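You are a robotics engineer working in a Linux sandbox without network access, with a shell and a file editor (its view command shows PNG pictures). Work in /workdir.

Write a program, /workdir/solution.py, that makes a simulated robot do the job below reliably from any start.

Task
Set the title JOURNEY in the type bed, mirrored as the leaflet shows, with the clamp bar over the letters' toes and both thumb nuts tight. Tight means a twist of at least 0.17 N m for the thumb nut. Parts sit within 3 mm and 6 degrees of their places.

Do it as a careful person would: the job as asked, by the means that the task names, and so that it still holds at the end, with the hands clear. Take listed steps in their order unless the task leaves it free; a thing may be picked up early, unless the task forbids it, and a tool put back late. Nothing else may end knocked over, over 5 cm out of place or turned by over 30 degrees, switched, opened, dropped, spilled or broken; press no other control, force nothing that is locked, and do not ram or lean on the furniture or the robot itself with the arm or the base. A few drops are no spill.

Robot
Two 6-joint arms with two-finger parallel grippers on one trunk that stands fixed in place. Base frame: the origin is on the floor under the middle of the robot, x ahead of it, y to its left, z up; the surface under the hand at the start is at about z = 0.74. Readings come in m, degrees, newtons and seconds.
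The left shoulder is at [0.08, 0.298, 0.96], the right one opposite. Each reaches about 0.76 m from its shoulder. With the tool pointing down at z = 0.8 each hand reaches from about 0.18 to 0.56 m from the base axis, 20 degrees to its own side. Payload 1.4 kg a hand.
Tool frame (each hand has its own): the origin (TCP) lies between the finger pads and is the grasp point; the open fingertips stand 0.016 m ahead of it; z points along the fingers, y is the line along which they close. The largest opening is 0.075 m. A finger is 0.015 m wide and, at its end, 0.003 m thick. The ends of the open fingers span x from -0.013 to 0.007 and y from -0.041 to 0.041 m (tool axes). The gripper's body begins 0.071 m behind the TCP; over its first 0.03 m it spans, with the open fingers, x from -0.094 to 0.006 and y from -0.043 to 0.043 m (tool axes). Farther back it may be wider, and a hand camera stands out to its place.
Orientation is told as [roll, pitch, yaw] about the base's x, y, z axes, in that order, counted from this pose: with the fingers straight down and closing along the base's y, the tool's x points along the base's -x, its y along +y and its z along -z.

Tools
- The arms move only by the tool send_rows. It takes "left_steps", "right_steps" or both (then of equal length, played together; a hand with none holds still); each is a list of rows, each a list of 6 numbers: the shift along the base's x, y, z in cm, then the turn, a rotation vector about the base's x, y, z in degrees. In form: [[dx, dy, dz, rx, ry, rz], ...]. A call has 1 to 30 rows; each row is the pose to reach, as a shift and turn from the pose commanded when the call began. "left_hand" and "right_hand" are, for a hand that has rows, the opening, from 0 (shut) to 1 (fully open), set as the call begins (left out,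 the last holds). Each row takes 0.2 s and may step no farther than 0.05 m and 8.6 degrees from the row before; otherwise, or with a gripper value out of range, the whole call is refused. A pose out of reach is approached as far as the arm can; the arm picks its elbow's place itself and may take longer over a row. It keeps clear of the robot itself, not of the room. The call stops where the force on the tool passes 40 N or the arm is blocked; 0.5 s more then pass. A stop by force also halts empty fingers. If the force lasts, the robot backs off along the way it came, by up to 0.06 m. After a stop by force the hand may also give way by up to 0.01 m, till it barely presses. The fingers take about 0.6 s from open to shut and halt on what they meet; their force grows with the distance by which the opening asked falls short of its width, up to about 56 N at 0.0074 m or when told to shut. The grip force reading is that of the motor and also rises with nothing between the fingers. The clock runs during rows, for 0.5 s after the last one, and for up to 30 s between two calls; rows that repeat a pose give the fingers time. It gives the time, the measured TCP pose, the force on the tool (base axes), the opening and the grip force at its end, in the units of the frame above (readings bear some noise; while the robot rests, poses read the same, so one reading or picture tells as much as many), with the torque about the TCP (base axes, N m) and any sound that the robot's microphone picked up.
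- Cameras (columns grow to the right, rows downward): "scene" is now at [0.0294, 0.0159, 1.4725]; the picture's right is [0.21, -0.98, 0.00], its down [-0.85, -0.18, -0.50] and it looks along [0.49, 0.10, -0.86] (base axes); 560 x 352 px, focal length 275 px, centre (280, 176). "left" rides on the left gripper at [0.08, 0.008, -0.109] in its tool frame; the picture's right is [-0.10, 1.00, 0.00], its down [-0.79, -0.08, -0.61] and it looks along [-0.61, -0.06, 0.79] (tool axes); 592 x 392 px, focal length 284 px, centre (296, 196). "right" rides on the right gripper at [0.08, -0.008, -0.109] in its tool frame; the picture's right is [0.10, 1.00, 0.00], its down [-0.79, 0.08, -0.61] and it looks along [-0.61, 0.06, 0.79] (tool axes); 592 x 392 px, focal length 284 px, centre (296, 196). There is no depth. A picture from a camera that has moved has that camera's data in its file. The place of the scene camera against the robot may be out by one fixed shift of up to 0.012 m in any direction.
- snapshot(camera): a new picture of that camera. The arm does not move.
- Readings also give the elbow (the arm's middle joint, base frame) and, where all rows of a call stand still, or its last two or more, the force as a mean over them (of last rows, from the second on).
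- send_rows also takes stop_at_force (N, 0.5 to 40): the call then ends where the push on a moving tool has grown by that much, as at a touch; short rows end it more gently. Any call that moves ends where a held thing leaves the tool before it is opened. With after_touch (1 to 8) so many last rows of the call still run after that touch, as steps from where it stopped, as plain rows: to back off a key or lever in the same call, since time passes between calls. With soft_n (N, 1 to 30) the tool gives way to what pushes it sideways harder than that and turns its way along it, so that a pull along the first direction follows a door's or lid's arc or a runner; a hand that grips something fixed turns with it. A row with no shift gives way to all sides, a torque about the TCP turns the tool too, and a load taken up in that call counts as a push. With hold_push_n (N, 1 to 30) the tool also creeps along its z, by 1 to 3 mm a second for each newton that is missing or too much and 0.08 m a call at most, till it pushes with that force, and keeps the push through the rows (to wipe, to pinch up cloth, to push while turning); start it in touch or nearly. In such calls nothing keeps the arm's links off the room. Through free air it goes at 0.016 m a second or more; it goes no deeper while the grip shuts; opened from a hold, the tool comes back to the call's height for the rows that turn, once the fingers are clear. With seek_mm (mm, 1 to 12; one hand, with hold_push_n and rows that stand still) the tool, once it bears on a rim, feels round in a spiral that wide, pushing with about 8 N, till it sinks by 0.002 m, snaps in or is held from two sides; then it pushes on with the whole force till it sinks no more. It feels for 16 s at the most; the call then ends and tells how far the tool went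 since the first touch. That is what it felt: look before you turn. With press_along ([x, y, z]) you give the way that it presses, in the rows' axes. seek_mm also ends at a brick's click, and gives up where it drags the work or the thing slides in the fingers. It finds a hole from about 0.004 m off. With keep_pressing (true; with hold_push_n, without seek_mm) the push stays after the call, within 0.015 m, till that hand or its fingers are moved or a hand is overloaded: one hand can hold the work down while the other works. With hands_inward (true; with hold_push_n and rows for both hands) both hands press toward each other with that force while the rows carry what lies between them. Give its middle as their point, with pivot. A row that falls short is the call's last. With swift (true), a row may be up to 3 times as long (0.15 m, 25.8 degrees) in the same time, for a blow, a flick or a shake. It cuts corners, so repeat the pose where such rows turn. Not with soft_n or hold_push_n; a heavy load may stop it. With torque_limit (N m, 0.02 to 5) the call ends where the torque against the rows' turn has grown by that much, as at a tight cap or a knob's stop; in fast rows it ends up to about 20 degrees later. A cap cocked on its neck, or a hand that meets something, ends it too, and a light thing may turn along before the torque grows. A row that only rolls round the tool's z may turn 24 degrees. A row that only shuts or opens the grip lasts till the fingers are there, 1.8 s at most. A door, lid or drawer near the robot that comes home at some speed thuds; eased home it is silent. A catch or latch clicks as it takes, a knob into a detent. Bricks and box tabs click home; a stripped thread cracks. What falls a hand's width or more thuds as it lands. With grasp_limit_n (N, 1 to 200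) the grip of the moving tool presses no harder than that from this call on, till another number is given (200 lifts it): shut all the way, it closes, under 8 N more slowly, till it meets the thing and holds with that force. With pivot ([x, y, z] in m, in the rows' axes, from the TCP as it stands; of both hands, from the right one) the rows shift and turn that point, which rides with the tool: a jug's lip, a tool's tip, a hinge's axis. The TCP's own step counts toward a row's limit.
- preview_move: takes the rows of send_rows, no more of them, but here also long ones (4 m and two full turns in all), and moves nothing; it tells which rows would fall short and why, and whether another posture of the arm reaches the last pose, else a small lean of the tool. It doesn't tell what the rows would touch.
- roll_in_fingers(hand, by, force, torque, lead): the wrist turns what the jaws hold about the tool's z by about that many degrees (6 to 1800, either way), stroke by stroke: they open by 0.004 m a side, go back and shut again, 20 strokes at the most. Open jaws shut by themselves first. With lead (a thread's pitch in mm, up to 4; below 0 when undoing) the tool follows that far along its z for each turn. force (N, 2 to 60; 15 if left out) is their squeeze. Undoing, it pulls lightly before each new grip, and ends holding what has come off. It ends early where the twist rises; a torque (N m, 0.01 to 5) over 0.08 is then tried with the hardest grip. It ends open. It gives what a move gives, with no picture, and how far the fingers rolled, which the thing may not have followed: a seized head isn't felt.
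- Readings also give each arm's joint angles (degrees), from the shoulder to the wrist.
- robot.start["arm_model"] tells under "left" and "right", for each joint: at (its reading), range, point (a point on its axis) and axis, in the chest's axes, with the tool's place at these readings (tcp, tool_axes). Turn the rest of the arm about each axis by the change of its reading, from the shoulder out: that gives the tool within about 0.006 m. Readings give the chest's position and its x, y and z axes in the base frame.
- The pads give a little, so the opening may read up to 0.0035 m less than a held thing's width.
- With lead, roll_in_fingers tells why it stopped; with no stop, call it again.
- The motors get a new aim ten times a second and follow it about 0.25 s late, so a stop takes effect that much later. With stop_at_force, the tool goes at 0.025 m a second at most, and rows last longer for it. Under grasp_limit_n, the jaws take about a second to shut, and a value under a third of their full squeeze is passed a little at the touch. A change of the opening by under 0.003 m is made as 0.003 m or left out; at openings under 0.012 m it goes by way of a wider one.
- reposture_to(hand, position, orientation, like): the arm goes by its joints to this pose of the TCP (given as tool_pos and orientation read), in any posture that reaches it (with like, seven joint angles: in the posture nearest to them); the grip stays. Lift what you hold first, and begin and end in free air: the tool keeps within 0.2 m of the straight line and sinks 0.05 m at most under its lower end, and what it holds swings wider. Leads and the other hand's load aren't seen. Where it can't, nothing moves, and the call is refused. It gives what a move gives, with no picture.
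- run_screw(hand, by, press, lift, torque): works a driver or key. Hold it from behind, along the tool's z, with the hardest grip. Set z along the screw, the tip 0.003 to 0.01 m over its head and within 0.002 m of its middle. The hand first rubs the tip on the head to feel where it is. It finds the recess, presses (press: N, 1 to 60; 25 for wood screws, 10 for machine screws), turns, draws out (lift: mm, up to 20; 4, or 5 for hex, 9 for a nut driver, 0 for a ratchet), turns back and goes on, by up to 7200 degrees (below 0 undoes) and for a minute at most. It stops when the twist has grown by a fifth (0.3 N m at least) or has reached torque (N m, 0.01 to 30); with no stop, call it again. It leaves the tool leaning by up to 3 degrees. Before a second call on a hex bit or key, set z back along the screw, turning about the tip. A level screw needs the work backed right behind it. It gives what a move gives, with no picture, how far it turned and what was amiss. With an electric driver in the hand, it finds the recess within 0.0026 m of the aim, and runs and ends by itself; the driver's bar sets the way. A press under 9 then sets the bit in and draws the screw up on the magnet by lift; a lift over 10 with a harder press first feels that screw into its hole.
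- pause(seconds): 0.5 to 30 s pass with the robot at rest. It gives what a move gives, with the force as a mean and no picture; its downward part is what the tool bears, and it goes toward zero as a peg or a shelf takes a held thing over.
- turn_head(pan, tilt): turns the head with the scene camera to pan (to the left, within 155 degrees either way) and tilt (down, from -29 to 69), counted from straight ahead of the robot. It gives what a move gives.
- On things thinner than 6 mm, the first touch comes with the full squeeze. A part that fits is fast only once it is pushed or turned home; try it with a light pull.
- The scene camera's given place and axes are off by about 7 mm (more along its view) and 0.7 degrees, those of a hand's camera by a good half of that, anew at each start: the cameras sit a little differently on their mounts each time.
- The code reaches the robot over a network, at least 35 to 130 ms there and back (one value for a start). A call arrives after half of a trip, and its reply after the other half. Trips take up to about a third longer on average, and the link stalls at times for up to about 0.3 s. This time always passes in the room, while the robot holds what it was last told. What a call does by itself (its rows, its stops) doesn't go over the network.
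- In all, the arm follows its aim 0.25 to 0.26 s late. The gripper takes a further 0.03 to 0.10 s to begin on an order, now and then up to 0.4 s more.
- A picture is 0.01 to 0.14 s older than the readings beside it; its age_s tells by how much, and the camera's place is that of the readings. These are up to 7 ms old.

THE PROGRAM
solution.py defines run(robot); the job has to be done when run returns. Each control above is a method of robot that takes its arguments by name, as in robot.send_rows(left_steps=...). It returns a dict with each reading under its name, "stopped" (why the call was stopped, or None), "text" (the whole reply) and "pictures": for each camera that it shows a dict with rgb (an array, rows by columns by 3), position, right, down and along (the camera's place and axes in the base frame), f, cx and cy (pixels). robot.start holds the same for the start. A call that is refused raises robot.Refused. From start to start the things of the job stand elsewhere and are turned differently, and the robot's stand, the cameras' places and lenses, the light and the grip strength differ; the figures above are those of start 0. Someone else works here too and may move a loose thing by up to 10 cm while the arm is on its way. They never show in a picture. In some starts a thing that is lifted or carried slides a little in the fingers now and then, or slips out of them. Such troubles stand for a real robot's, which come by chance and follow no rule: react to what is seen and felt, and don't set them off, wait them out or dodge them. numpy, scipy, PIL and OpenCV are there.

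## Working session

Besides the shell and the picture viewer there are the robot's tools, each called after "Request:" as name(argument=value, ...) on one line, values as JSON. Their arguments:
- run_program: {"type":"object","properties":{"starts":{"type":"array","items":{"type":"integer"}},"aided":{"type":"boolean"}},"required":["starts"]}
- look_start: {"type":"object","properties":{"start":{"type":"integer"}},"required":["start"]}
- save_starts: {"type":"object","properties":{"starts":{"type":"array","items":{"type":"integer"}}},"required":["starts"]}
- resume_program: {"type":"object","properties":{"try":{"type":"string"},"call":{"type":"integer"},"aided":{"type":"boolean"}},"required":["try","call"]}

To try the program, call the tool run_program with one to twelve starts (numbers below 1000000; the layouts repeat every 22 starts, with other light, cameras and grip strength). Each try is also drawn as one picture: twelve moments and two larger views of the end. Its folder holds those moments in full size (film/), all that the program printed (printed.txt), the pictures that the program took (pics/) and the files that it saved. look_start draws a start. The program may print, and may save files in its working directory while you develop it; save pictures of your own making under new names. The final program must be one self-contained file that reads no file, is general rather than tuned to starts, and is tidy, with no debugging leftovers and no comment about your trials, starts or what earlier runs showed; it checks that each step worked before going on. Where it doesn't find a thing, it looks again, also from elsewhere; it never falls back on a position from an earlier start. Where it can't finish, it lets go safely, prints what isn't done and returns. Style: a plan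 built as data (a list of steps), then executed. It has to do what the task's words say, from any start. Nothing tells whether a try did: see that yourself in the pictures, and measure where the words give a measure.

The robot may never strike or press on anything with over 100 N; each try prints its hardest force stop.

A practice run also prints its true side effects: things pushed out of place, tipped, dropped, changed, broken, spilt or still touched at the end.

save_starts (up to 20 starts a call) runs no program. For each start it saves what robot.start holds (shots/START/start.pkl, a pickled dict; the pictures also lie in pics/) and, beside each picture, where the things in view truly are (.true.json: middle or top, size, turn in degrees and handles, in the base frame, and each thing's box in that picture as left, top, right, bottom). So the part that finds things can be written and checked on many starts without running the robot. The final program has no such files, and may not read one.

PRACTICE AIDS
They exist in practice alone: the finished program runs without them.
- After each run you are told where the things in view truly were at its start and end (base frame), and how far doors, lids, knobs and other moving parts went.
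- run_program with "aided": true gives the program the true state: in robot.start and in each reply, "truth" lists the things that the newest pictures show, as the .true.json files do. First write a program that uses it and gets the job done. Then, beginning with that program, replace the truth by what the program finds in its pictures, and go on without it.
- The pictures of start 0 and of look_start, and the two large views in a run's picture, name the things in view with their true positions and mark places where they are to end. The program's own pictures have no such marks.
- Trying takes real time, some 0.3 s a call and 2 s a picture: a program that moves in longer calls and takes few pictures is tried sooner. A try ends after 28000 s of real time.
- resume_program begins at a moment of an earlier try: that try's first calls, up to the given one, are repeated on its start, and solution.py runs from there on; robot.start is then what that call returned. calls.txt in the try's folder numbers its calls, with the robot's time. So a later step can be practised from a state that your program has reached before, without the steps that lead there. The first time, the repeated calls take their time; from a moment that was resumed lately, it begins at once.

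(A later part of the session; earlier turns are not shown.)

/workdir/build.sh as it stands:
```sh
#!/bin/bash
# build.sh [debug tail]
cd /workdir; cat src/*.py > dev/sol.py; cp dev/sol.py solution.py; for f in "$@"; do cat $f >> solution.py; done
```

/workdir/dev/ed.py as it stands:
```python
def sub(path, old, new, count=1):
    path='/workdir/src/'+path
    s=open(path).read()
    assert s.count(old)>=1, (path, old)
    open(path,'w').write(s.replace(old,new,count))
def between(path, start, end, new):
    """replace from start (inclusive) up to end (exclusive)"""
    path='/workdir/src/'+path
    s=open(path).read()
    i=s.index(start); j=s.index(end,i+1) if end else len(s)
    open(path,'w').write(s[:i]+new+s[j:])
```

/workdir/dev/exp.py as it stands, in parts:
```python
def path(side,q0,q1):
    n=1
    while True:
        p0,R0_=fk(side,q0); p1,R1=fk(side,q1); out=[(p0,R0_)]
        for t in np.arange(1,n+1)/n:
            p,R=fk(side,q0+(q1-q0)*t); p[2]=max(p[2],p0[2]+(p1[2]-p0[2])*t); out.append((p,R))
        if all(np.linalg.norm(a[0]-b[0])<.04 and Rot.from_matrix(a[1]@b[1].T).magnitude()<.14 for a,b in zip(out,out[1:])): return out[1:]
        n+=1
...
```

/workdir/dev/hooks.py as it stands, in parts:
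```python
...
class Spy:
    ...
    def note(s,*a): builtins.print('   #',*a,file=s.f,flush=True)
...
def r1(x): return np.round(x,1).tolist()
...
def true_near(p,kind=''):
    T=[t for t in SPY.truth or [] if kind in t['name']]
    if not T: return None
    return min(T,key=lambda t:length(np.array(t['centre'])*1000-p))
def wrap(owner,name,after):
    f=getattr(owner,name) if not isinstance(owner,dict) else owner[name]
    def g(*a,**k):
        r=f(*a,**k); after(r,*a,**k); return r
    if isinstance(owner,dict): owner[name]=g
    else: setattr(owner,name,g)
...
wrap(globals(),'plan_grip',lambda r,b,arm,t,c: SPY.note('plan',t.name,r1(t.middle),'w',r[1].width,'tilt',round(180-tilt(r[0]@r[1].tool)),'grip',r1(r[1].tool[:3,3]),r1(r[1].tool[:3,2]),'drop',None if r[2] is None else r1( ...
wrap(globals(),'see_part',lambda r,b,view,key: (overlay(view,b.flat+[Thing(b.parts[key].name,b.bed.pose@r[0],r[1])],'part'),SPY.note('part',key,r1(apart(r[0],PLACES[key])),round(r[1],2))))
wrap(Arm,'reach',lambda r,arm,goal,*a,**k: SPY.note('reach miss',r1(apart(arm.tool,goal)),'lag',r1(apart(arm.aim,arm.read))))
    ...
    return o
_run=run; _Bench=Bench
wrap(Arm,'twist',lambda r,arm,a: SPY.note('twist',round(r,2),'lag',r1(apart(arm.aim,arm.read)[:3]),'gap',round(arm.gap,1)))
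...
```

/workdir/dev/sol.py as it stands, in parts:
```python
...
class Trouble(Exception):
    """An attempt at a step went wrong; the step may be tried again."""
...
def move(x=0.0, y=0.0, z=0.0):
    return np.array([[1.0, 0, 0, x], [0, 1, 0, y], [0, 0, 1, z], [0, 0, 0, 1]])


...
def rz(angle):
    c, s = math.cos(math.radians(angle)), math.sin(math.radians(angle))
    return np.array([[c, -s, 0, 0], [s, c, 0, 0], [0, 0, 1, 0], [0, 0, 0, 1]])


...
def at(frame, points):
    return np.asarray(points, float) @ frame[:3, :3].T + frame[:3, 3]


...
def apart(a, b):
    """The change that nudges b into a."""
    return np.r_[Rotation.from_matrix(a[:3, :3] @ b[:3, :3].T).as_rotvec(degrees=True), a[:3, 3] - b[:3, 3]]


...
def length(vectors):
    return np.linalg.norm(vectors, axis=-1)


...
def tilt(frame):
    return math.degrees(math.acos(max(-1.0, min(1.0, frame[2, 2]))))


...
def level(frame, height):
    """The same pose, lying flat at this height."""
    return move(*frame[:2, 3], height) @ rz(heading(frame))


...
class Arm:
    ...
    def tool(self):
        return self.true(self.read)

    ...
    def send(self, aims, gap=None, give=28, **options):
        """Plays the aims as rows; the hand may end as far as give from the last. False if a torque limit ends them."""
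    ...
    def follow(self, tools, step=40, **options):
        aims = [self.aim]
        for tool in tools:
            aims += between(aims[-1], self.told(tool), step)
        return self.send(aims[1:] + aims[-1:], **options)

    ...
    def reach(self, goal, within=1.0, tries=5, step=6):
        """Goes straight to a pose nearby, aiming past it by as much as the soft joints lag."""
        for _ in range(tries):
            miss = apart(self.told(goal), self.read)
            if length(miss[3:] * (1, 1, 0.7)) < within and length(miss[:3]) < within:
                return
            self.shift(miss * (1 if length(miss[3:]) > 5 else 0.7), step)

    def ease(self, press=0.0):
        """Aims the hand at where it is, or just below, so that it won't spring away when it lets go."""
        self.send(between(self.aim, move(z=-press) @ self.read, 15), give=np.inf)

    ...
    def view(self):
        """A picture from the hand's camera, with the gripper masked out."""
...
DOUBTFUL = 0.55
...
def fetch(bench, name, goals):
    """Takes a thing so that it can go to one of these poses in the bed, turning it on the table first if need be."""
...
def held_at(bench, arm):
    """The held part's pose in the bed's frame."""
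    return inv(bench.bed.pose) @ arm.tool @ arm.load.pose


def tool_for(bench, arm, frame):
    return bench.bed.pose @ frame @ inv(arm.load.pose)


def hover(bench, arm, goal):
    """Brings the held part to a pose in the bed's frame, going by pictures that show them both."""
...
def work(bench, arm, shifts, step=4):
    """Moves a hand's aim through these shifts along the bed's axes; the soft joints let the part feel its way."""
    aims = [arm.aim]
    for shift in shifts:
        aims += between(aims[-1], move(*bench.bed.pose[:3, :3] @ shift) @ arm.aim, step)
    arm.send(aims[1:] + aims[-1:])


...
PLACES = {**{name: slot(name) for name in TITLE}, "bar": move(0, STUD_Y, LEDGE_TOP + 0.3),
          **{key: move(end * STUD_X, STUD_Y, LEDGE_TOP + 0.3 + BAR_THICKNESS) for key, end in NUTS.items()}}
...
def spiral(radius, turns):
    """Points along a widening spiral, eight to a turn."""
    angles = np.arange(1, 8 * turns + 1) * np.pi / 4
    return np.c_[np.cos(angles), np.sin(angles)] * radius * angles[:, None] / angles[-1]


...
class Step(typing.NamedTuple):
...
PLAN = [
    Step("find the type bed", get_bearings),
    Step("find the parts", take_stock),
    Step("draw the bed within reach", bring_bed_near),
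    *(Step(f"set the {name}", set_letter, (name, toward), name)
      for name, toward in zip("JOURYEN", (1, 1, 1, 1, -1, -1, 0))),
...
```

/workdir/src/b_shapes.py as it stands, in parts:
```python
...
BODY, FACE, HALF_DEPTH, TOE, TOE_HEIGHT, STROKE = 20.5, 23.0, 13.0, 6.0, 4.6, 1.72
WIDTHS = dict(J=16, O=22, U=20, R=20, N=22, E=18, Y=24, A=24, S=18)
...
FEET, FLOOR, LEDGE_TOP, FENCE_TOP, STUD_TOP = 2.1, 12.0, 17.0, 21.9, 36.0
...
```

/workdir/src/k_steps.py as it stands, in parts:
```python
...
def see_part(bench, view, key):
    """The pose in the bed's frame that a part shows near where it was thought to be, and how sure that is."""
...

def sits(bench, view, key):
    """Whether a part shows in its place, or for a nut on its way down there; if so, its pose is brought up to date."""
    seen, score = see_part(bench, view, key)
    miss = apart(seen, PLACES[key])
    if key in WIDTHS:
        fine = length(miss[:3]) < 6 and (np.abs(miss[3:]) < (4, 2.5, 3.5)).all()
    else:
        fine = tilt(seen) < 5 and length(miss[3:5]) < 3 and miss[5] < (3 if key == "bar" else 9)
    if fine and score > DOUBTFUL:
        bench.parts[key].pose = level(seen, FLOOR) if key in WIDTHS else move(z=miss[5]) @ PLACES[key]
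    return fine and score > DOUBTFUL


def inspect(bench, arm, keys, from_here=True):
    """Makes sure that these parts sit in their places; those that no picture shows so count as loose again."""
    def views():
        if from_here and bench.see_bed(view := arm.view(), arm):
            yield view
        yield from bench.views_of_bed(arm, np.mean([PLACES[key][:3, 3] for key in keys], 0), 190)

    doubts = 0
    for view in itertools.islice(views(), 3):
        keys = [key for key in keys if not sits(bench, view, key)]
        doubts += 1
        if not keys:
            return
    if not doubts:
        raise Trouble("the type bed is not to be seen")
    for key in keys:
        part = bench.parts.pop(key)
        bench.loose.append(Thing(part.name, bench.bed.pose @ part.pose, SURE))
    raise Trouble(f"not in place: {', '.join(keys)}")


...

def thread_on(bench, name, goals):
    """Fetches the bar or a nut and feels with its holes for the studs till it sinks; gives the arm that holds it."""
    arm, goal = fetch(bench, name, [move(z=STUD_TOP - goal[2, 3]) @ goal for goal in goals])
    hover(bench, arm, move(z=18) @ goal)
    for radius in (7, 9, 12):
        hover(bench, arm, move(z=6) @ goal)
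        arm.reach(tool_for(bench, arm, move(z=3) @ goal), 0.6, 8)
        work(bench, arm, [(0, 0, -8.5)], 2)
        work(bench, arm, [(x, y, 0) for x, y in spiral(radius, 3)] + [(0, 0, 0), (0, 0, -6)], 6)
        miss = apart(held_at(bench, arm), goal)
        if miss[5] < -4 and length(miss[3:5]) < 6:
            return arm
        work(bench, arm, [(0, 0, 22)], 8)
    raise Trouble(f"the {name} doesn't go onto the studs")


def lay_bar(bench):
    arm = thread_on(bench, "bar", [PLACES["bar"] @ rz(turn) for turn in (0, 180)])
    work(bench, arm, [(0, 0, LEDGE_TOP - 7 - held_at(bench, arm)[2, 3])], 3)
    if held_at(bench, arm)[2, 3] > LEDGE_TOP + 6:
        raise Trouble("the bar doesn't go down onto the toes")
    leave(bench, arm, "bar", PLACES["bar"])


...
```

```bash
cd /workdir && grep "#" runs/022_start44/trace.txt | grep -v "reach miss\|# load\|# look" | cut -c1-190 | sed 's/(\[0\.33.*-6[56]\.0)//' | head -150
```

```text
   # STEP 10 check the row
   # bed True 0.7 [324.8, 32.2, 740.7] -65.73 0.29  
   # part J [-1.0, 1.1, -0.6, 0.7, 0.2, 1.2] 0.78
   # part O [-0.4, 0.6, 0.5, 1.0, 0.3, 0.9] 0.74
   # part U [-0.2, -0.3, 0.4, 0.8, -0.1, 2.1] 0.78
   # part R [-0.7, 2.1, -2.1, -0.3, 0.3, -0.0] 0.74
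   # part Y [-0.5, 0.0, 0.3, 0.0, -0.2, 2.1] 0.78
   # part E [-0.3, -0.1, -1.6, -0.9, 0.4, 0.5] 0.75
   # part N [-1.3, 0.2, 1.0, -0.9, 1.2, -2.8] 0.8
   # STEP 11 lay the clamp bar
   # plan bar [420.0, -124.6, 754.1] w 15.6 tilt 15 grip [0.0, 0.0, 29.0] [0.0, 0.0, -1.0] drop None
   # plan bar [424.7, -126.3, 760.5] w 15.6 tilt 1 grip [0.0, 0.0, 29.0] [0.0, 0.0, -1.0] drop None
   # bed True 0.85 [323.5, 32.9, 740.9] -65.74 0.13  ('load in bed', [-0.8, -0.1, -0.2, 1.4, -12.7, 53.9])
   # bed True 0.77 [324.0, 32.9, 741.4] -65.74 0.11  ('load in bed', [-0.4, -0.1, -0.1, -0.2, -15.5, 39.7])
   # held [0.0, 0.4, 0.0, -0.4, -13.3, 35.9] lag [-0.1, -0.2, -0.2, -0.8, -0.1, -2.4]
   # held [0.0, 0.2, -0.1, 0.3, -13.9, 26.3] lag [0.0, -0.1, -0.1, -0.6, 0.7, 1.3]
   # held [0.2, 0.3, -0.1, -0.4, -13.2, 16.5] lag [-0.2, -0.0, -0.1, -1.0, -0.3, -5.3]
   # bed True 0.78 [324.4, 32.7, 740.9] -65.76 0.18  
   # part bar [0.4, 0.4, 0.2, -0.1, 0.8, 0.4] 0.88
   # STEP 12 check the row under the bar
   # bed True 0.68 [325.7, 31.6, 740.8] -65.89 0.19  
   # part J [1.0, 1.6, -0.1, 1.0, 1.0, 0.5] 0.74
   # part O [4.8, 1.1, 1.0, 1.6, 3.0, -1.1] 0.8
   # part U [1.4, 0.0, 0.8, 1.2, 1.0, 0.7] 0.73
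   # part R [3.3, 0.1, -0.2, 0.8, 2.8, -1.7] 0.75
   # part Y [4.5, 1.5, -0.8, -1.5, 3.0, -0.9] 0.79
   # part E [4.2, -0.8, -1.4, -1.0, 3.1, -1.3] 0.72
   # part N [5.4, 0.4, 0.4, 0.6, 1.7, 3.4] 0.75
   # part bar [-0.3, 0.5, 0.1, -0.0, 0.8, 0.8] 0.75
   # bed True 0.68 [325.9, 31.5, 740.8] -65.85 0.19  
   # part O [1.0, -0.4, 1.5, 1.9, 1.0, 0.1] 0.74
   # part R [2.1, -2.3, -0.2, 1.8, 1.7, -0.1] 0.77
   # part Y [1.6, 0.4, -0.1, -0.3, 1.0, 1.1] 0.77
   # part E [4.5, -1.0, -1.3, -0.4, 2.9, -0.9] 0.69
   # bed True 0.68 [325.8, 31.6, 740.7] -65.93 0.2  
   # part E [4.6, -1.3, -1.2, -0.6, 2.9, -0.8] 0.71
   # PRINT Trying to check the row under the bar: not in place: E.
   # STEP 12 check the row under the bar
   # bed True 0.68 [326.1, 31.8, 741.0] -65.92 0.2  
   # part J [1.0, 1.9, 0.4, 1.3, 1.3, -0.1] 0.75
   # part O [2.1, -0.5, 0.1, 1.9, 1.5, 0.0] 0.77
   # part U [1.0, -2.5, -0.9, 2.1, 0.6, 1.1] 0.78
   # part R [1.7, -0.7, -0.1, 1.1, 1.7, -0.5] 0.73
   # part Y [1.9, 0.4, -0.5, -0.6, 1.3, 0.5] 0.69
   # part N [4.4, -1.3, 0.1, -0.1, 3.4, -2.2] 0.75
   # part bar [-0.4, 0.5, 0.1, 0.0, 0.8, 0.8] 0.77
   # bed True 0.67 [326.0, 31.8, 740.9] -65.93 0.17  
   # part N [4.9, -1.7, -0.1, -0.0, 3.8, -2.8] 0.78
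   # bed True 0.67 [326.0, 31.8, 741.0] -65.92 0.2  
   # part N [3.1, -2.7, 0.2, 0.4, 2.7, -1.8] 0.79
   # PRINT Trying to check the row under the bar: not in place: N.
   # STEP 12 check the row under the bar
   # bed True 0.65 [325.7, 31.6, 740.9] -65.89 0.19  
   # part J [0.9, 1.8, 0.1, 1.2, 1.3, -0.1] 0.73
   # part O [1.9, 1.2, 0.4, 1.1, 1.2, 0.6] 0.75
   # part U [0.4, -2.6, 0.1, 2.0, 0.2, 1.7] 0.77
   # part R [3.2, -3.1, -0.0, 1.9, 2.4, -0.7] 0.71
   # part Y [4.2, 1.2, -1.2, -1.9, 3.1, -1.5] 0.72
   # part bar [-0.4, 0.5, 0.1, -0.0, 0.8, 0.8] 0.76
   # bed True 0.64 [325.7, 32.1, 741.0] -65.88 0.19  
   # part Y [1.4, 0.8, -0.4, -1.0, 1.4, -0.0] 0.66
   # STEP 13 put on the first nut
   # plan nut [451.6, -207.3, 755.9] w 25.0 tilt 0 grip [0.0, 0.0, 23.0] [0.0, 0.0, -1.0] drop None
   # bed True 0.76 [322.4, 31.4, 741.0] -65.71 0.09  ('load in bed', [0.1, 0.1, 90.0, 101.8, -11.6, 53.0])
   # bed True 0.74 [322.2, 31.6, 740.4] -65.63 0.08  ('load in bed', [0.0, -0.0, 90.0, 102.1, -14.6, 43.1])
   # held [0.5, 0.6, -90.0, 100.5, -12.3, 35.6] lag [-0.1, 0.3, -0.2, -0.9, 0.5, -1.3]
   # held [0.5, 0.6, -90.0, 102.2, -11.9, 34.1] lag [-0.1, 0.3, -0.2, -2.0, 1.9, -5.8]
   # held [0.1, -0.1, -89.9, 101.4, -15.6, 46.1] lag [0.4, -0.3, -0.3, 1.6, 2.6, 4.4]
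   # bed True 0.75 [323.3, 31.2, 740.7] -65.8 0.13  ('load in bed', [-0.0, -0.0, 89.8, 100.2, -14.3, 41.4])
   # held [0.1, 0.1, 89.8, 101.5, -13.9, 33.3] lag [-0.1, 0.1, -0.2, -0.1, -1.0, -1.9]
   # held [0.7, 0.4, 89.0, 101.0, -13.6, 28.9] lag [-0.8, 0.0, 0.5, -0.4, -1.3, -3.6]
   # bed True 0.74 [322.6, 31.6, 739.7] -65.67 0.27  
   # part first nut [0.4, -0.4, -0.0, 0.3, 0.2, 6.6] 0.81
   # STEP 14 tighten the first nut
   # bed True 0.64 [321.6, 32.4, 738.7] -65.21 0.05  
   # part first nut [-0.4, 1.4, -0.0, 0.1, 0.2, 7.1] 0.83
   # twist 0.01 lag [0.1, -0.0, -0.5] gap 33.6
   # twist 0.02 lag [0.2, -0.1, -0.6] gap 33.6
   # twist 0.15 lag [0.4, 0.5, -2.2] gap 22.2
   # twist 0.28 lag [0.4, 0.6, -2.5] gap 22.2
   # twist 0.24 lag [0.5, 0.7, -2.8] gap 22.2
   # twist 0.24 lag [0.7, 0.4, -3.1] gap 22.2
   # twist 0.32 lag [0.6, 0.5, -3.2] gap 22.2
   # twist 0.32 lag [0.7, 0.6, -3.5] gap 22.2
   # twist 0.36 lag [0.8, 0.6, -3.8] gap 22.2
   # twist 0.4 lag [0.7, 0.6, -3.9] gap 22.2
   # bed True 0.75 [323.3, 31.2, 740.1] -65.72 0.36  
   # part first nut [0.7, 0.7, -0.0, -0.0, -0.1, 0.9] 0.87
   # STEP 15 put on the second nut
   # plan nut [508.2, -172.6, 753.4] w 25.0 tilt 0 grip [0.0, 0.0, 25.0] [0.0, 0.0, -1.0] drop None
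   # bed True 0.76 [326.4, 33.5, 739.8] -65.9 0.13  ('load in bed', [-0.1, 0.3, 75.4, -100.3, -17.5, 54.7])
   # bed True 0.75 [326.9, 32.9, 739.6] -65.9 0.21  ('load in bed', [-0.5, 0.5, 75.3, -101.4, -16.5, 54.4])
   # bed True 0.76 [327.5, 33.0, 739.5] -65.95 0.22  ('load in bed', [-0.2, 0.1, 75.1, -101.6, -14.8, 43.2])
   # held [-0.2, 0.2, 74.9, -101.4, -15.1, 33.6] lag [0.0, -0.2, -0.1, -0.4, -0.4, -3.9]
   # held [0.1, 0.1, 75.0, -101.8, -15.4, 33.0] lag [-0.2, -0.0, -0.2, 0.1, -0.6, -9.4]
   # held [-0.6, 0.1, 75.1, -101.0, -16.9, 41.0] lag [0.4, -0.3, -0.3, 1.2, 0.6, 4.8]
   # bed True 0.74 [327.1, 32.5, 739.7] -65.94 0.21  ('load in bed', [-1.1, 1.1, 74.9, -101.0, -15.4, 42.6])
   # held [-0.2, -0.0, 75.0, -101.8, -14.8, 38.2] lag [-0.1, 0.0, -0.2, -0.4, -0.5, -9.1]
   # held [0.0, 0.6, 75.1, -102.0, -14.8, 38.0] lag [-0.5, -0.3, -0.4, -0.5, -0.5, -15.0]
   # held [-0.2, 0.5, 75.0, -102.2, -14.3, 46.3] lag [-0.3, -0.4, -0.2, -0.7, -0.8, -1.2]
   # bed True 0.75 [326.4, 33.4, 740.0] -65.82 0.23  ('load in bed', [0.1, -0.6, 75.0, -99.5, -13.5, 41.8])
   # held [-0.2, -0.2, 75.0, -101.3, -14.2, 33.1] lag [0.4, 0.1, -0.2, -1.4, 0.4, -2.3]
   # held [0.1, 0.1, 75.2, -101.7, -14.4, 32.2] lag [-0.0, 0.0, -0.4, -1.1, 0.4, -7.5]
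   # held [-0.6, 0.1, 75.0, -101.2, -15.6, 43.5] lag [0.6, -0.3, -0.2, -0.2, 1.2, 3.4]
   # PRINT Trying to put on the second nut: the nut doesn't go onto the studs.
   # STEP 15 put on the second nut
   # plan nut [320.0, -168.0, 751.0] w 25.0 tilt 0 grip [0.0, 0.0, 23.0] [0.0, 0.0, -1.0] drop None
   # bed True 0.75 [327.3, 32.5, 739.1] -66.01 0.12  ('load in bed', [0.1, 0.1, 75.4, -101.4, -15.1, 55.1])
   # bed True 0.75 [327.4, 33.0, 740.5] -66.01 0.23  ('load in bed', [-0.1, -0.1, 75.1, -101.8, -15.1, 42.1])
   # held [0.5, -0.1, 74.9, -102.1, -13.4, 38.0] lag [-0.3, 0.1, -0.1, -0.1, -0.2, -6.3]
   # held [0.5, 0.1, 75.2, -103.0, -13.5, 37.7] lag [-0.3, 0.0, -0.4, 0.3, -0.9, -12.0]
   # held [-0.3, 0.1, 75.1, -101.1, -15.7, 45.1] lag [0.3, -0.4, -0.4, 1.4, 1.6, 2.9]
   # bed True 0.75 [327.5, 33.2, 740.0] -65.93 0.18  ('load in bed', [0.1, 0.2, 75.0, -101.8, -13.6, 43.0])
   # held [0.4, -0.1, 75.1, -102.0, -13.7, 38.2] lag [-0.2, 0.4, -0.2, -0.9, -1.0, -7.7]
   # held [0.6, 0.5, 75.2, -102.1, -13.7, 37.6] lag [-0.6, 0.0, -0.3, -1.1, -0.9, -13.1]
   # held [0.0, 0.5, 75.3, -101.9, -15.2, 47.2] lag [-0.1, -0.2, -0.4, 0.2, -0.2, -0.6]
   # bed True 0.75 [326.4, 33.5, 739.9] -65.89 0.18  ('load in bed', [0.1, -0.4, 74.7, -100.6, -13.5, 44.1])
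   # held [0.4, -0.3, 75.1, -101.4, -13.6, 38.7] lag [-0.2, 0.4, -0.3, -1.2, -0.2, -10.4]
   # held [-0.1, 0.6, 75.3, -101.9, -15.4, 33.3] lag [-0.2, -0.5, -0.5, 0.3, 0.2, -10.8]
   # held [-0.7, 0.1, 75.2, -100.4, -16.5, 39.1] lag [0.5, -0.4, -0.3, 0.7, 1.7, 5.5]
   # PRINT Trying to put on the second nut: the nut doesn't go onto the studs.
   # STEP 15 put on the second nut
   # plan nut [320.0, -168.0, 751.0] w 25.0 tilt 0 grip [0.0, 0.0, 23.0] [0.0, 0.0, -1.0] drop None
   # bed True 0.75 [327.0, 32.9, 739.5] -65.91 0.15  ('load in bed', [0.1, 0.1, 75.3, -101.8, -14.1, 56.5])
   # bed True 0.76 [327.3, 32.5, 739.5] -65.99 0.25  ('load in bed', [-0.1, 0.1, 75.2, -101.3, -16.1, 41.7])
   # held [-0.2, 0.1, 74.9, -101.4, -14.4, 34.1] lag [0.1, -0.2, -0.3, 0.7, 1.0, -4.8]
   # held [0.0, 0.1, 75.0, -101.7, -14.5, 33.0] lag [-0.1, -0.1, -0.3, 0.9, 0.8, -9.7]
   # held [-0.1, 0.2, 74.9, -102.3, -13.3, 43.0] lag [-0.1, -0.2, -0.3, 0.1, -0.2, 2.3]
   # bed True 0.75 [327.4, 32.6, 739.9] -66.0 0.19  ('load in bed', [-0.8, 1.3, 75.0, -102.3, -13.7, 43.0])
   # held [0.1, -0.2, 75.0, -101.4, -14.2, 38.7] lag [0.6, -0.2, -0.2, -0.4, 2.2, -5.1]
   # held [0.5, 0.1, 75.2, -102.5, -15.4, 33.4] lag [0.3, -0.3, -0.5, 1.1, 1.8, -5.9]
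   # held [0.0, 0.2, 75.2, -101.9, -15.5, 43.3] lag [0.6, -0.5, -0.5, 0.9, 2.4, 6.3]
   # bed True 0.75 [327.2, 33.2, 740.4] -65.82 0.18  ('load in bed', [-0.4, 0.8, 74.9, -101.4, -15.0, 42.4])
   # held [-0.1, 0.0, 74.9, -100.7, -14.2, 32.9] lag [0.3, 0.2, -0.1, -0.3, 0.8, -1.4]
   # held [0.1, 0.6, 75.1, -101.8, -15.0, 32.3] lag [-0.1, -0.2, -0.3, 0.7, 0.4, -6.8]
   # held [-0.1, 0.7, 75.1, -102.0, -14.0, 44.9] lag [0.0, -0.3, -0.3, -0.1, -0.2, 2.6]
   # PRINT Trying to put on the second nut: the nut doesn't go onto the studs.
   # STEP 15 put on the second nut
   # plan nut [320.0, -168.0, 751.0] w 25.0 tilt 0 grip [0.0, 0.0, 23.0] [0.0, 0.0, -1.0] drop None
   # bed True 0.72 [326.5, 32.9, 740.0] -65.84 0.18  ('load in bed', [-0.2, 0.2, 60.3, -101.0, -14.2, 56.5])
   # bed True 0.72 [326.5, 33.0, 740.0] -65.76 0.23  ('load in bed', [0.6, -0.6, 59.9, -101.3, -13.0, 41.9])
   # held [0.3, -0.2, 59.8, -101.2, -13.9, 33.1] lag [-0.3, 0.4, 0.0, -1.5, 0.4, -4.1]
   # held [0.0, -0.1, 59.8, -101.5, -14.6, 31.8] lag [-0.1, 0.2, -0.1, -0.8, 0.3, -8.7]
   # bed True 0.72 [326.2, 32.9, 739.7] -65.76 0.25  
   # part second nut [0.2, 0.3, -0.0, -0.7, -0.3, 9.0] 0.78
   # bed True 0.72 [326.3, 35.2, 740.7] -65.92 0.1  
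   # part second nut [1.0, -0.4, 0.0, 0.8, 0.1, 7.3] 0.86
   # STEP 16 tighten the second nut
   # bed True 0.83 [326.1, 35.0, 742.1] -65.49 0.02  
   # part second nut [-0.2, 0.5, -0.0, 0.0, -0.0, 6.3] 0.9
```

```bash
cd /workdir && cat > /tmp/opt.py <<'EOF'
RESUME='/workdir/runs/018_start44/step11_call289.pkl'
STEPS=[13]
def exp(bench,key):
    bench.parts['bar'].pose=PLACES['bar']
    arm, goal = fetch(bench, 'nut', [move(z=11)@PLACES[key] @ rz(turn) for turn in range(0, 360, 15)])
    hover(bench, arm, move(z=18) @ goal)
    def rep(tag):
        arm.view(); t=true_near(arm.tool[:3,3],'nut'); b=true_near(arm.tool[:3,3],'bed')
        SPY.note('RES',tag,r1(apart(held_at(bench,arm),goal)[3:]),'lag',r1(apart(arm.aim,arm.read)[3:]),t['centre'],b['centre'])
    def play():
        arm.ease(-1); p=[]
        for d in (9,-18):
            work(bench,arm,[(0,d,0)],6); p.append(arm.read[:3,3])
        work(bench,arm,[(0,9,0)],6)
        return round(length(p[0]-p[1]),1)
    for k in range(12):
        hover(bench, arm, move(z=7) @ goal)
        off=at(rz(k*100),(1.8,0,4))
        arm.reach(tool_for(bench, arm, move(*off) @ goal), 0.6, 8)
        if k%2==0:
            try: arm.send([arm.aim]*3,hold_push_n=6,seek_mm=5,give=np.inf)
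            except Trouble as e: SPY.note(e)
            SPY.note('TEXT',[l for l in arm.reply['text'].split('\n') if not l.startswith(('left','right_','chest','head'))])
            arm.aim=arm.read
            rep('seek')
        else:
            work(bench, arm, [(0, 0, -10)], 2); rep('touch')
            arm.ease(2.5)
            work(bench, arm, [(x, y, 0) for x, y in spiral(8, 4)] + [(0, 0, 0)], 9); rep('spiral')
            work(bench, arm, [(0, 0, -4)], 2); rep('press')
        SPY.note('RES play',play())
        arm.follow([tool_for(bench,arm,move(z=14)@goal)],8)
PLAN[13]=Step('t',exp,('second nut',))
ATTEMPTS=1
EOF
./build.sh dev/hooks.py /tmp/opt.py
```

```text
(no output)
```

Request:
resume_program(try="018_start44", call=289, aided=true)

```text
start 44: the program ran to its end; ended at 575 s after 45 calls; force stops 0; side effects: type nut1 is still touched; picture: runs/023_start44/film.png
truly, at the start (base frame, m): type bed middle [0.434, 0.05, 0.758], turned -65.0 degrees; wood letter middle [0.388, 0.272, 0.756], turned 68.0 degrees; wood letter middle [0.305, 0.268, 0.752], turned 107.0 degrees; wood letter middle [0.511, 0.282, 0.76], turned -59.0 degrees; wood letter middle [0.556, 0.197, 0.76], turned 49.0 degrees; wood letter middle [0.341, 0.376, 0.752], turned 146.0 degrees; wood letter middle [0.55, 0.334, 0.76], turned -140.0 degrees; wood letter middle [0.589, 0.26, 0.76], turned 14.0 degrees; clamp bar middle [0.44, -0.123, 0.763], turned 2.0 degrees; thumb nut middle [0.525, -0.168, 0.757], turned 100.0 degrees; clamp board middle [0.465, -0.232, 0.744], turned -90.0 degrees; spare letter middle [0.497, 0.35, 0.76], turned -87.0 degrees; spare letter middle [0.433, 0.23, 0.76], turned -96.0 degrees; letter board middle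 [0.5, 0.29, 0.744], turned -90.0 degrees
truly, at the end (base frame, m): type bed middle [0.338, 0.033, 0.758], turned -65.0 degrees; wood letter middle [0.375, -0.02, 0.764], turned -65.0 degrees; wood letter middle [0.367, -0.003, 0.764], turned -65.0 degrees; wood letter middle [0.34, 0.055, 0.764], turned -65.0 degrees; wood letter middle [0.332, 0.074, 0.764], turned -65.0 degrees; wood letter middle [0.323, 0.092, 0.764], turned -65.0 degrees; clamp bar middle [0.325, 0.029, 0.772], turned -65.0 degrees; thumb nut middle [0.525, -0.168, 0.757], turned 100.0 degrees; thumb nut middle [0.244, 0.054, 0.782], turned -163.0 degrees; letter board middle [0.5, 0.29, 0.744], turned -90.0 degrees; clamp board middle [0.465, -0.232, 0.744], turned -90.0 degrees; spare letter middle [0.497, 0.35, 0.76], turned -87.0 degrees
Trying to t: the right arm fell short. [323]
Withdrawing: the right arm fell short. [328]
Withdrawing: the right arm fell short. [331]
Withdrawing: the right arm fell short. [334]
Not done: t [334]
end; wall 103 cpu 4
```

```bash
cd /workdir; grep "RES\|TEXT\|held up" runs/023_start44/trace.txt | cut -c1-330
```

```text
   # TEXT ['time_s: 554.7', "right joints allow a turn about the tool's z of: [60.0, -140.0]", 'the right tool went since the first touch: [0.0, 0.0001, 0.0]']
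   # RES seek [-0.8, 0.0, 1.4] lag [0.0, 0.0, 0.0] [0.286, 0.118, 0.785] [0.338, 0.033, 0.758]
   # RES play 3.3
```

```bash
cd /workdir && sed -n '/RES seek/,$p' runs/023_start44/trace.txt | cut -c1-250 | head -60; grep -B8 "TEXT" runs/023_start44/trace.txt | cut -c1-250
```

```text
   # RES seek [-0.8, 0.0, 1.4] lag [0.0, 0.0, 0.0] [0.286, 0.118, 0.785] [0.338, 0.033, 0.758]
317 send_rows 1r[0.0, 0.0, 0.1, 0.0, 0.0, 0.0] [0.2756, 0.1373, 0.804] [1.4, 0.7, 6.2] 0.0239 
318 send_rows 3r[0.82, 0.37, -0.0, 0.0, 0.0, 0.0] [0.277, 0.1369, 0.8033] [-1.0, -1.7, 6.6] 0.0239 
   # held [3.0, 1.5, 74.9, -100.8, -13.6, 37.0] lag [1.1, -0.6, -0.1, 6.8, 4.2, 1.7]
319 send_rows 4r[-1.64, -0.73, 0.0, 0.0, 0.0, 0.0] [0.274, 0.1373, 0.8045] [1.9, 1.1, 7.2] 0.0239 
   # held [5.6, 0.2, 74.5, -102.4, -15.1, 37.5] lag [-0.5, 1.4, 0.4, -6.6, -3.6, 0.5]
320 send_rows 3r[0.82, 0.37, -0.0, 0.0, 0.0, 0.0] [0.2751, 0.1372, 0.8039] [-1.2, -0.5, 6.3] 0.0239 
   # held [4.5, 0.3, 74.7, -101.7, -14.5, 37.2] lag [0.3, 1.0, 0.2, 0.5, 0.2, 1.1]
   # RES play 3.3
321 send_rows 3r[0.03, 0.07, 1.06, -4.19, 0.71, 0.1] [0.2722, 0.1324, 0.8031] [0.5, -0.7, 0.4] 0.0239 
322 send_rows 3r[0.37, 0.58, 0.55, 1.63, -0.06, 0.14] [0.2727, 0.1319, 0.8032] [-1.4, -0.6, 1.2] 0.0239 
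323 send_rows 3r[0.32, 0.63, 0.54, 1.84, -0.12, -0.25] [0.2738, 0.1341, 0.8035] [0.2, 0.7, 0.1] 0.0239 
   # PRINT Trying to t: the right arm fell short.
324 pause seconds=0.5 [0.2738, 0.1341, 0.8035] [0.4, 0.7, 1.3] 0.0239 
325 send_rows 1r[0.06, 0.0, -0.09, -0.13, -0.15, -0.0] [0.2205, 0.5302, 0.949] [-0.4, 0.3, -0.1] 0.0363 
326 pause seconds=0.5 [0.2737, 0.1341, 0.8035] [0.1, 0.5, 1.1] 0.0239 
327 send_rows 2r[-0.92, -1.61, -2.29, -4.52, 0.45, 0.31] [0.2717, 0.134, 0.8024] [2.1, 2.7, 7.3] 0.0239 
328 send_rows 3r[-0.21, -0.03, 1.98, -0.28, -0.15, -0.22] [0.2622, 0.1204, 0.7988] [-0.5, -0.1, 0.3] 0.0239 
   # PRINT Withdrawing: the right arm fell short.
329 pause seconds=0.5 [0.2622, 0.1205, 0.7989] [-0.5, -2.2, -0.6] 0.0239 
330 send_rows 2r[-0.94, -1.33, -2.44, -4.14, 0.95, 0.11] [0.2579, 0.1159, 0.7884] [1.7, 2.3, 6.1] 0.0239 
331 send_rows 3r[-0.45, -0.5, 2.31, -1.76, 0.17, -0.05] [0.2488, 0.1006, 0.794] [-0.2, 0.2, -0.4] 0.0239 
   # PRINT Withdrawing: the right arm fell short.
332 pause seconds=0.5 [0.2488, 0.1006, 0.794] [-0.5, 0.0, -0.1] 0.0239 
333 send_rows 3r[-0.89, -1.49, -2.8, -4.37, 1.0, 0.06] [0.2417, 0.0887, 0.7705] [-0.2, -0.5, 0.2] 0.0239 
334 send_rows 4r[-0.74, -1.25, 2.87, -3.7, 0.72, -0.04] [0.2333, 0.0747, 0.7952] [-0.3, -0.3, -1.3] 0.0239 
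   # PRINT Withdrawing: the right arm fell short.
   # PRINT Not done: t
   # bed True 0.82 [328.3, 32.2, 739.7] -65.91 0.22 ([0.338, 0.033, 0.758], -65.0) ('load in bed', [0.2, -0.3, 75.0, -103.0, -15.1, 43.7])
310 send_rows 2r[0.26, -0.28, -0.39, -0.08, 0.33, 0.03] [0.2758, 0.1368, 0.804] [0.1, 0.2, 0.7] 0.0239 
311 send_rows 2r[0.07, -0.01, 0.11, 0.03, 0.17, -0.04] [0.2758, 0.1365, 0.8042] [-1.1, -0.3, 0.8] 0.0239 
312 send_rows 2r[0.07, 0.01, 0.09, 0.04, 0.1, -0.04] [0.2779, 0.1363, 0.8045] [1.2, 2.2, 0.5] 0.0239 
313 send_rows 2r[-0.08, 0.02, 0.07, 0.06, -0.04, 0.1] [0.2774, 0.1362, 0.8043] [-0.2, 0.0, -0.8] 0.0239 
314 send_rows 2r[-0.04, 0.03, 0.09, 0.14, -0.09, 0.03] [0.2771, 0.1365, 0.8054] [0.0, 0.0, -1.0] 0.0239 
   # reach miss [-0.1, 0.1, 0.1, 0.3, -0.1, -0.1] lag [0.2, -0.1, 0.0, 0.2, 0.2, 1.8]
315 send_rows 3r[0.0, 0.0, 0.0, 0.0, 0.0, 0.0] hold_push_n=6 seek_mm=5 [0.2756, 0.1374, 0.804] [1.7, 1.0, 7.3] 0.0239 the right tool went since the first touch: [0.0, 0.0001, 0.0]
   # TEXT ['time_s: 554.7', "right joints allow a turn about the tool's z of: [60.0, -140.0]", 'the right tool went since the first touch: [0.0, 0.0001, 0.0]']
```

```bash
cd /workdir && python3 - <<'EOF'
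s=open('/tmp/opt.py').read()
i=s.index("        if k%2==0:"); j=s.index("        SPY.note('RES play'")
s=s[:i]+'''        work(bench, arm, [(0, 0, -10)], 2); rep('touch')
        arm.ease([1.5,3][k%2])
        work(bench, arm, [(x, y, 0) for x, y in spiral(8, 4)] + [(0, 0, 0)], 9); rep('spiral')
        work(bench, arm, [(0, 0, -4)], 2); rep('press')
'''+s[j:]
open('/tmp/opt.py','w').write(s)
EOF
./build.sh dev/hooks.py /tmp/opt.py
```

```text
(no output)
```

Request:
resume_program(try="018_start44", call=289, aided=true)

```text
start 44: the program ran to its end; ended at 849 s after 280 calls; force stops 0; side effects: type nut1 is still touched; picture: runs/024_start44/film.png
truly, at the start (base frame, m): type bed middle [0.434, 0.05, 0.758], turned -65.0 degrees; wood letter middle [0.388, 0.272, 0.756], turned 68.0 degrees; wood letter middle [0.305, 0.268, 0.752], turned 107.0 degrees; wood letter middle [0.511, 0.282, 0.76], turned -59.0 degrees; wood letter middle [0.556, 0.197, 0.76], turned 49.0 degrees; wood letter middle [0.341, 0.376, 0.752], turned 146.0 degrees; wood letter middle [0.55, 0.334, 0.76], turned -140.0 degrees; wood letter middle [0.589, 0.26, 0.76], turned 14.0 degrees; clamp bar middle [0.44, -0.123, 0.763], turned 2.0 degrees; thumb nut middle [0.525, -0.168, 0.757], turned 100.0 degrees; clamp board middle [0.465, -0.232, 0.744], turned -90.0 degrees; spare letter middle [0.497, 0.35, 0.76], turned -87.0 degrees; spare letter middle [0.433, 0.23, 0.76], turned -96.0 degrees; letter board middle [0.5, 0.29, 0.744], turned -90.0 degrees
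truly, at the end (base frame, m): type bed middle [0.338, 0.033, 0.758], turned -65.0 degrees; wood letter middle [0.375, -0.02, 0.764], turned -65.0 degrees; wood letter middle [0.367, -0.002, 0.764], turned -65.0 degrees; wood letter middle [0.358, 0.017, 0.764], turned -66.0 degrees; wood letter middle [0.349, 0.035, 0.764], turned -66.0 degrees; wood letter middle [0.34, 0.055, 0.764], turned -65.0 degrees; wood letter middle [0.332, 0.074, 0.764], turned -65.0 degrees; wood letter middle [0.323, 0.093, 0.764], turned -65.0 degrees; clamp bar middle [0.325, 0.029, 0.772], turned -65.0 degrees; thumb nut middle [0.286, 0.115, 0.792], turned -148.0 degrees; letter board middle [0.5, 0.29, 0.744], turned -90.0 degrees; spare letter middle [0.497, 0.35, 0.76], turned -87.0 degrees; clamp board middle [0.465, -0.232, 0.744], turned -90.0 degrees
Done. [569]
end; wall 562 cpu 13
```

```bash
cd /workdir; grep "RES\|TEXT\|held up" runs/024_start44/trace.txt | cut -c1-330
```

```text
   # RES touch [0.2, -0.3, -2.2] lag [1.1, -0.7, -3.8] [0.283, 0.119, 0.78] [0.338, 0.033, 0.758]
   # RES spiral [-0.4, -0.6, -2.3] lag [0.4, -0.4, -1.4] [0.283, 0.119, 0.78] [0.338, 0.033, 0.758]
   # RES press [-0.6, -0.4, -2.2] lag [0.3, -0.6, -5.5] [0.283, 0.119, 0.78] [0.338, 0.033, 0.758]
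   # RES play 4.2
   # RES touch [0.0, 1.7, 1.9] lag [-0.3, 0.6, -6.1] [0.285, 0.119, 0.785] [0.338, 0.033, 0.758]
   # RES spiral [1.9, 1.2, 2.0] lag [-0.5, 1.9, -3.1] [0.285, 0.118, 0.785] [0.338, 0.033, 0.758]
   # RES press [1.6, 1.4, 1.6] lag [-0.5, 1.6, -6.7] [0.285, 0.118, 0.785] [0.338, 0.033, 0.758]
   # RES play 6.6
   # RES touch [-2.6, 1.0, 1.7] lag [-1.7, -0.6, -5.2] [0.281, 0.123, 0.785] [0.338, 0.033, 0.758]
   # RES spiral [0.0, 0.7, -0.7] lag [-0.8, 2.5, 0.9] [0.282, 0.12, 0.782] [0.338, 0.033, 0.758]
   # RES press [0.4, 1.1, -2.8] lag [-1.3, 2.5, -0.9] [0.283, 0.119, 0.78] [0.338, 0.033, 0.758]
   # RES play 3.9
   # RES touch [-0.0, -0.6, -2.9] lag [-0.3, -1.5, -2.5] [0.283, 0.119, 0.78] [0.338, 0.033, 0.758]
   # RES spiral [-0.4, -0.8, -3.2] lag [0.4, -0.2, -2.7] [0.283, 0.119, 0.78] [0.338, 0.033, 0.758]
   # RES press [-0.5, -0.7, -3.3] lag [0.3, -0.3, -6.6] [0.283, 0.119, 0.78] [0.338, 0.033, 0.758]
   # RES play 4.1
   # RES touch [1.2, 0.8, -2.7] lag [0.6, 0.5, -2.0] [0.283, 0.119, 0.78] [0.338, 0.033, 0.758]
   # RES spiral [1.1, 0.6, -2.8] lag [0.1, 0.1, -1.4] [0.283, 0.119, 0.78] [0.338, 0.033, 0.758]
   # RES press [1.1, 0.7, -3.0] lag [-0.0, 0.1, -5.2] [0.283, 0.119, 0.78] [0.338, 0.033, 0.758]
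   # RES play 4.1
   # RES touch [-2.2, 2.2, 1.4] lag [-0.8, -0.5, -6.7] [0.283, 0.123, 0.785] [0.338, 0.033, 0.758]
   # RES spiral [-6.5, 5.7, -3.4] lag [-1.1, -5.0, 1.3] [0.285, 0.128, 0.78] [0.338, 0.033, 0.758]
   # RES press [-6.2, 6.4, -3.5] lag [-1.9, -5.0, -2.6] [0.285, 0.128, 0.78] [0.338, 0.033, 0.758]
   # RES play 6.7
   # RES touch [-0.6, -0.5, -2.6] lag [-0.7, 0.2, -2.4] [0.283, 0.119, 0.78] [0.338, 0.033, 0.758]
   # RES spiral [-0.2, -0.8, -2.7] lag [0.1, 0.5, -1.4] [0.283, 0.119, 0.78] [0.338, 0.033, 0.758]
   # RES press [-0.4, -0.5, -3.3] lag [-0.1, 0.2, -4.8] [0.283, 0.119, 0.78] [0.338, 0.033, 0.758]
   # RES play 4.4
   # RES touch [1.3, 0.0, 2.2] lag [-0.5, 1.6, -2.8] [0.284, 0.118, 0.785] [0.338, 0.033, 0.758]
   # RES spiral [2.6, -0.6, 2.1] lag [0.1, 1.5, -3.0] [0.285, 0.117, 0.785] [0.338, 0.033, 0.758]
   # RES press [2.6, -0.5, 1.9] lag [-0.0, 1.4, -6.8] [0.285, 0.117, 0.785] [0.338, 0.033, 0.758]
   # RES play 14.3
   # RES touch [-1.2, 0.6, 2.9] lag [2.7, -0.6, -7.9] [0.285, 0.12, 0.785] [0.338, 0.033, 0.758]
   # RES spiral [-0.8, -0.8, 1.6] lag [1.0, 0.9, -0.1] [0.283, 0.119, 0.784] [0.337, 0.033, 0.758]
   # RES press [-0.8, -0.9, -2.1] lag [1.0, 0.9, -0.4] [0.283, 0.119, 0.78] [0.338, 0.033, 0.758]
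   # RES play 3.9
   # RES touch [-3.5, -0.1, 1.2] lag [0.2, 0.1, -3.7] [0.281, 0.122, 0.785] [0.338, 0.033, 0.758]
   # RES spiral [-1.2, -0.5, -1.9] lag [-0.6, 2.2, 0.1] [0.282, 0.12, 0.781] [0.338, 0.033, 0.758]
   # RES press [-1.0, -0.6, -3.5] lag [-0.6, 2.3, -2.2] [0.283, 0.119, 0.78] [0.338, 0.033, 0.758]
   # RES play 4.5
   # RES touch [-1.6, 1.1, 2.2] lag [-1.1, -0.1, -3.8] [0.284, 0.121, 0.785] [0.338, 0.033, 0.758]
   # RES spiral [-0.4, -0.3, -0.0] lag [0.7, 1.6, 0.9] [0.283, 0.12, 0.783] [0.338, 0.033, 0.758]
   # RES press [-1.4, -1.1, -3.1] lag [1.8, 0.9, 0.0] [0.283, 0.119, 0.78] [0.338, 0.033, 0.758]
   # RES play 4.0
   # RES touch [1.1, 1.4, 2.1] lag [-0.8, 0.6, -3.6] [0.286, 0.118, 0.785] [0.338, 0.033, 0.758]
   # RES spiral [-0.3, 6.9, 0.1] lag [-4.2, -3.3, -1.3] [0.291, 0.121, 0.783] [0.338, 0.033, 0.758]
   # RES press [0.1, 7.0, -1.8] lag [-4.4, -3.0, -3.4] [0.291, 0.121, 0.781] [0.338, 0.033, 0.758]
   # RES play 9.0
```

```bash
cd /workdir && python3 - <<'EOF'
import sys; sys.path.insert(0,'dev')
from ed import *
between('k_steps.py','def thread_on(','def lay_bar(','''def caught(bench, arm):
    """Whether the held part is on a stud, so that it can't be pushed from side to side."""
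    arm.ease(-1)
    places = []
    for shift in (11, -22, 11):
        work(bench, arm, [(0, shift, 0)], 6)
        places.append(arm.read[:2, 3])
    return length(places[0] - places[1]) < 7


def thread_on(bench, name, goals):
    """Fetches the bar or a nut and feels with its holes for the studs till it sinks; gives the arm that holds it."""
    arm, goal = fetch(bench, name, [move(z=STUD_TOP - goal[2, 3]) @ goal for goal in goals])
    hover(bench, arm, move(z=18) @ goal)
    for radius in (7, 7, 9, 11):
        hover(bench, arm, move(z=7) @ goal)
        arm.reach(tool_for(bench, arm, move(z=4) @ goal), 0.6, 8)
        work(bench, arm, [(0, 0, -10)], 2)
        arm.ease(1.5)
        work(bench, arm, [(x, y, 0) for x, y in spiral(radius, 3)] + [(0, 0, 0), (0, 0, -9)], 6)
        miss = apart(held_at(bench, arm), goal)
        if length(miss[3:5]) < 4.5 and (miss[5] < -8 or caught(bench, arm)):
            return arm
        arm.follow([move(z=16) @ arm.tool], 8)
    raise Trouble(f"the {name} doesn't go onto the studs")


''')
between('k_steps.py','def sits(','def inspect(','''def sits(bench, view, key):
    """Whether a part shows in its place, or for a nut on its way down there; if so, its pose is brought up to date."""
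    seen, score = see_part(bench, view, key)
    if key in WIDTHS:
        miss = apart(seen @ move(z=FACE), PLACES[key] @ move(z=FACE))
        fine = length(miss[:3]) < 7 and (np.abs(miss[3:]) < (4, 2.8, 4)).all()
        seated = level(seen @ move(z=FACE), FLOOR)
    else:
        miss = apart(seen, PLACES[key])
        fine = tilt(seen) < 5 and length(miss[3:5]) < 3 and miss[5] < (3 if key == "bar" else 9.5)
        seated = move(z=miss[5]) @ PLACES[key]
    if fine and score > DOUBTFUL:
        bench.parts[key].pose = seated
    return fine and score > DOUBTFUL


''')
s=open('dev/hooks.py').read()
s=s.replace("r1(apart(r[0],PLACES[key]))","r1(apart(r[0]@move(z=FACE*(key in WIDTHS)),PLACES[key]@move(z=FACE*(key in WIDTHS))))")
s=s.replace("_run=run;","wrap(globals(),'caught',lambda r,*a: SPY.note('caught',r))\n_run=run;")
open('dev/hooks.py','w').write(s)
EOF
echo "" > /tmp/opt.py; ./build.sh dev/hooks.py /tmp/opt.py; python3 -c "import solution"
```

```text
(no output)
```

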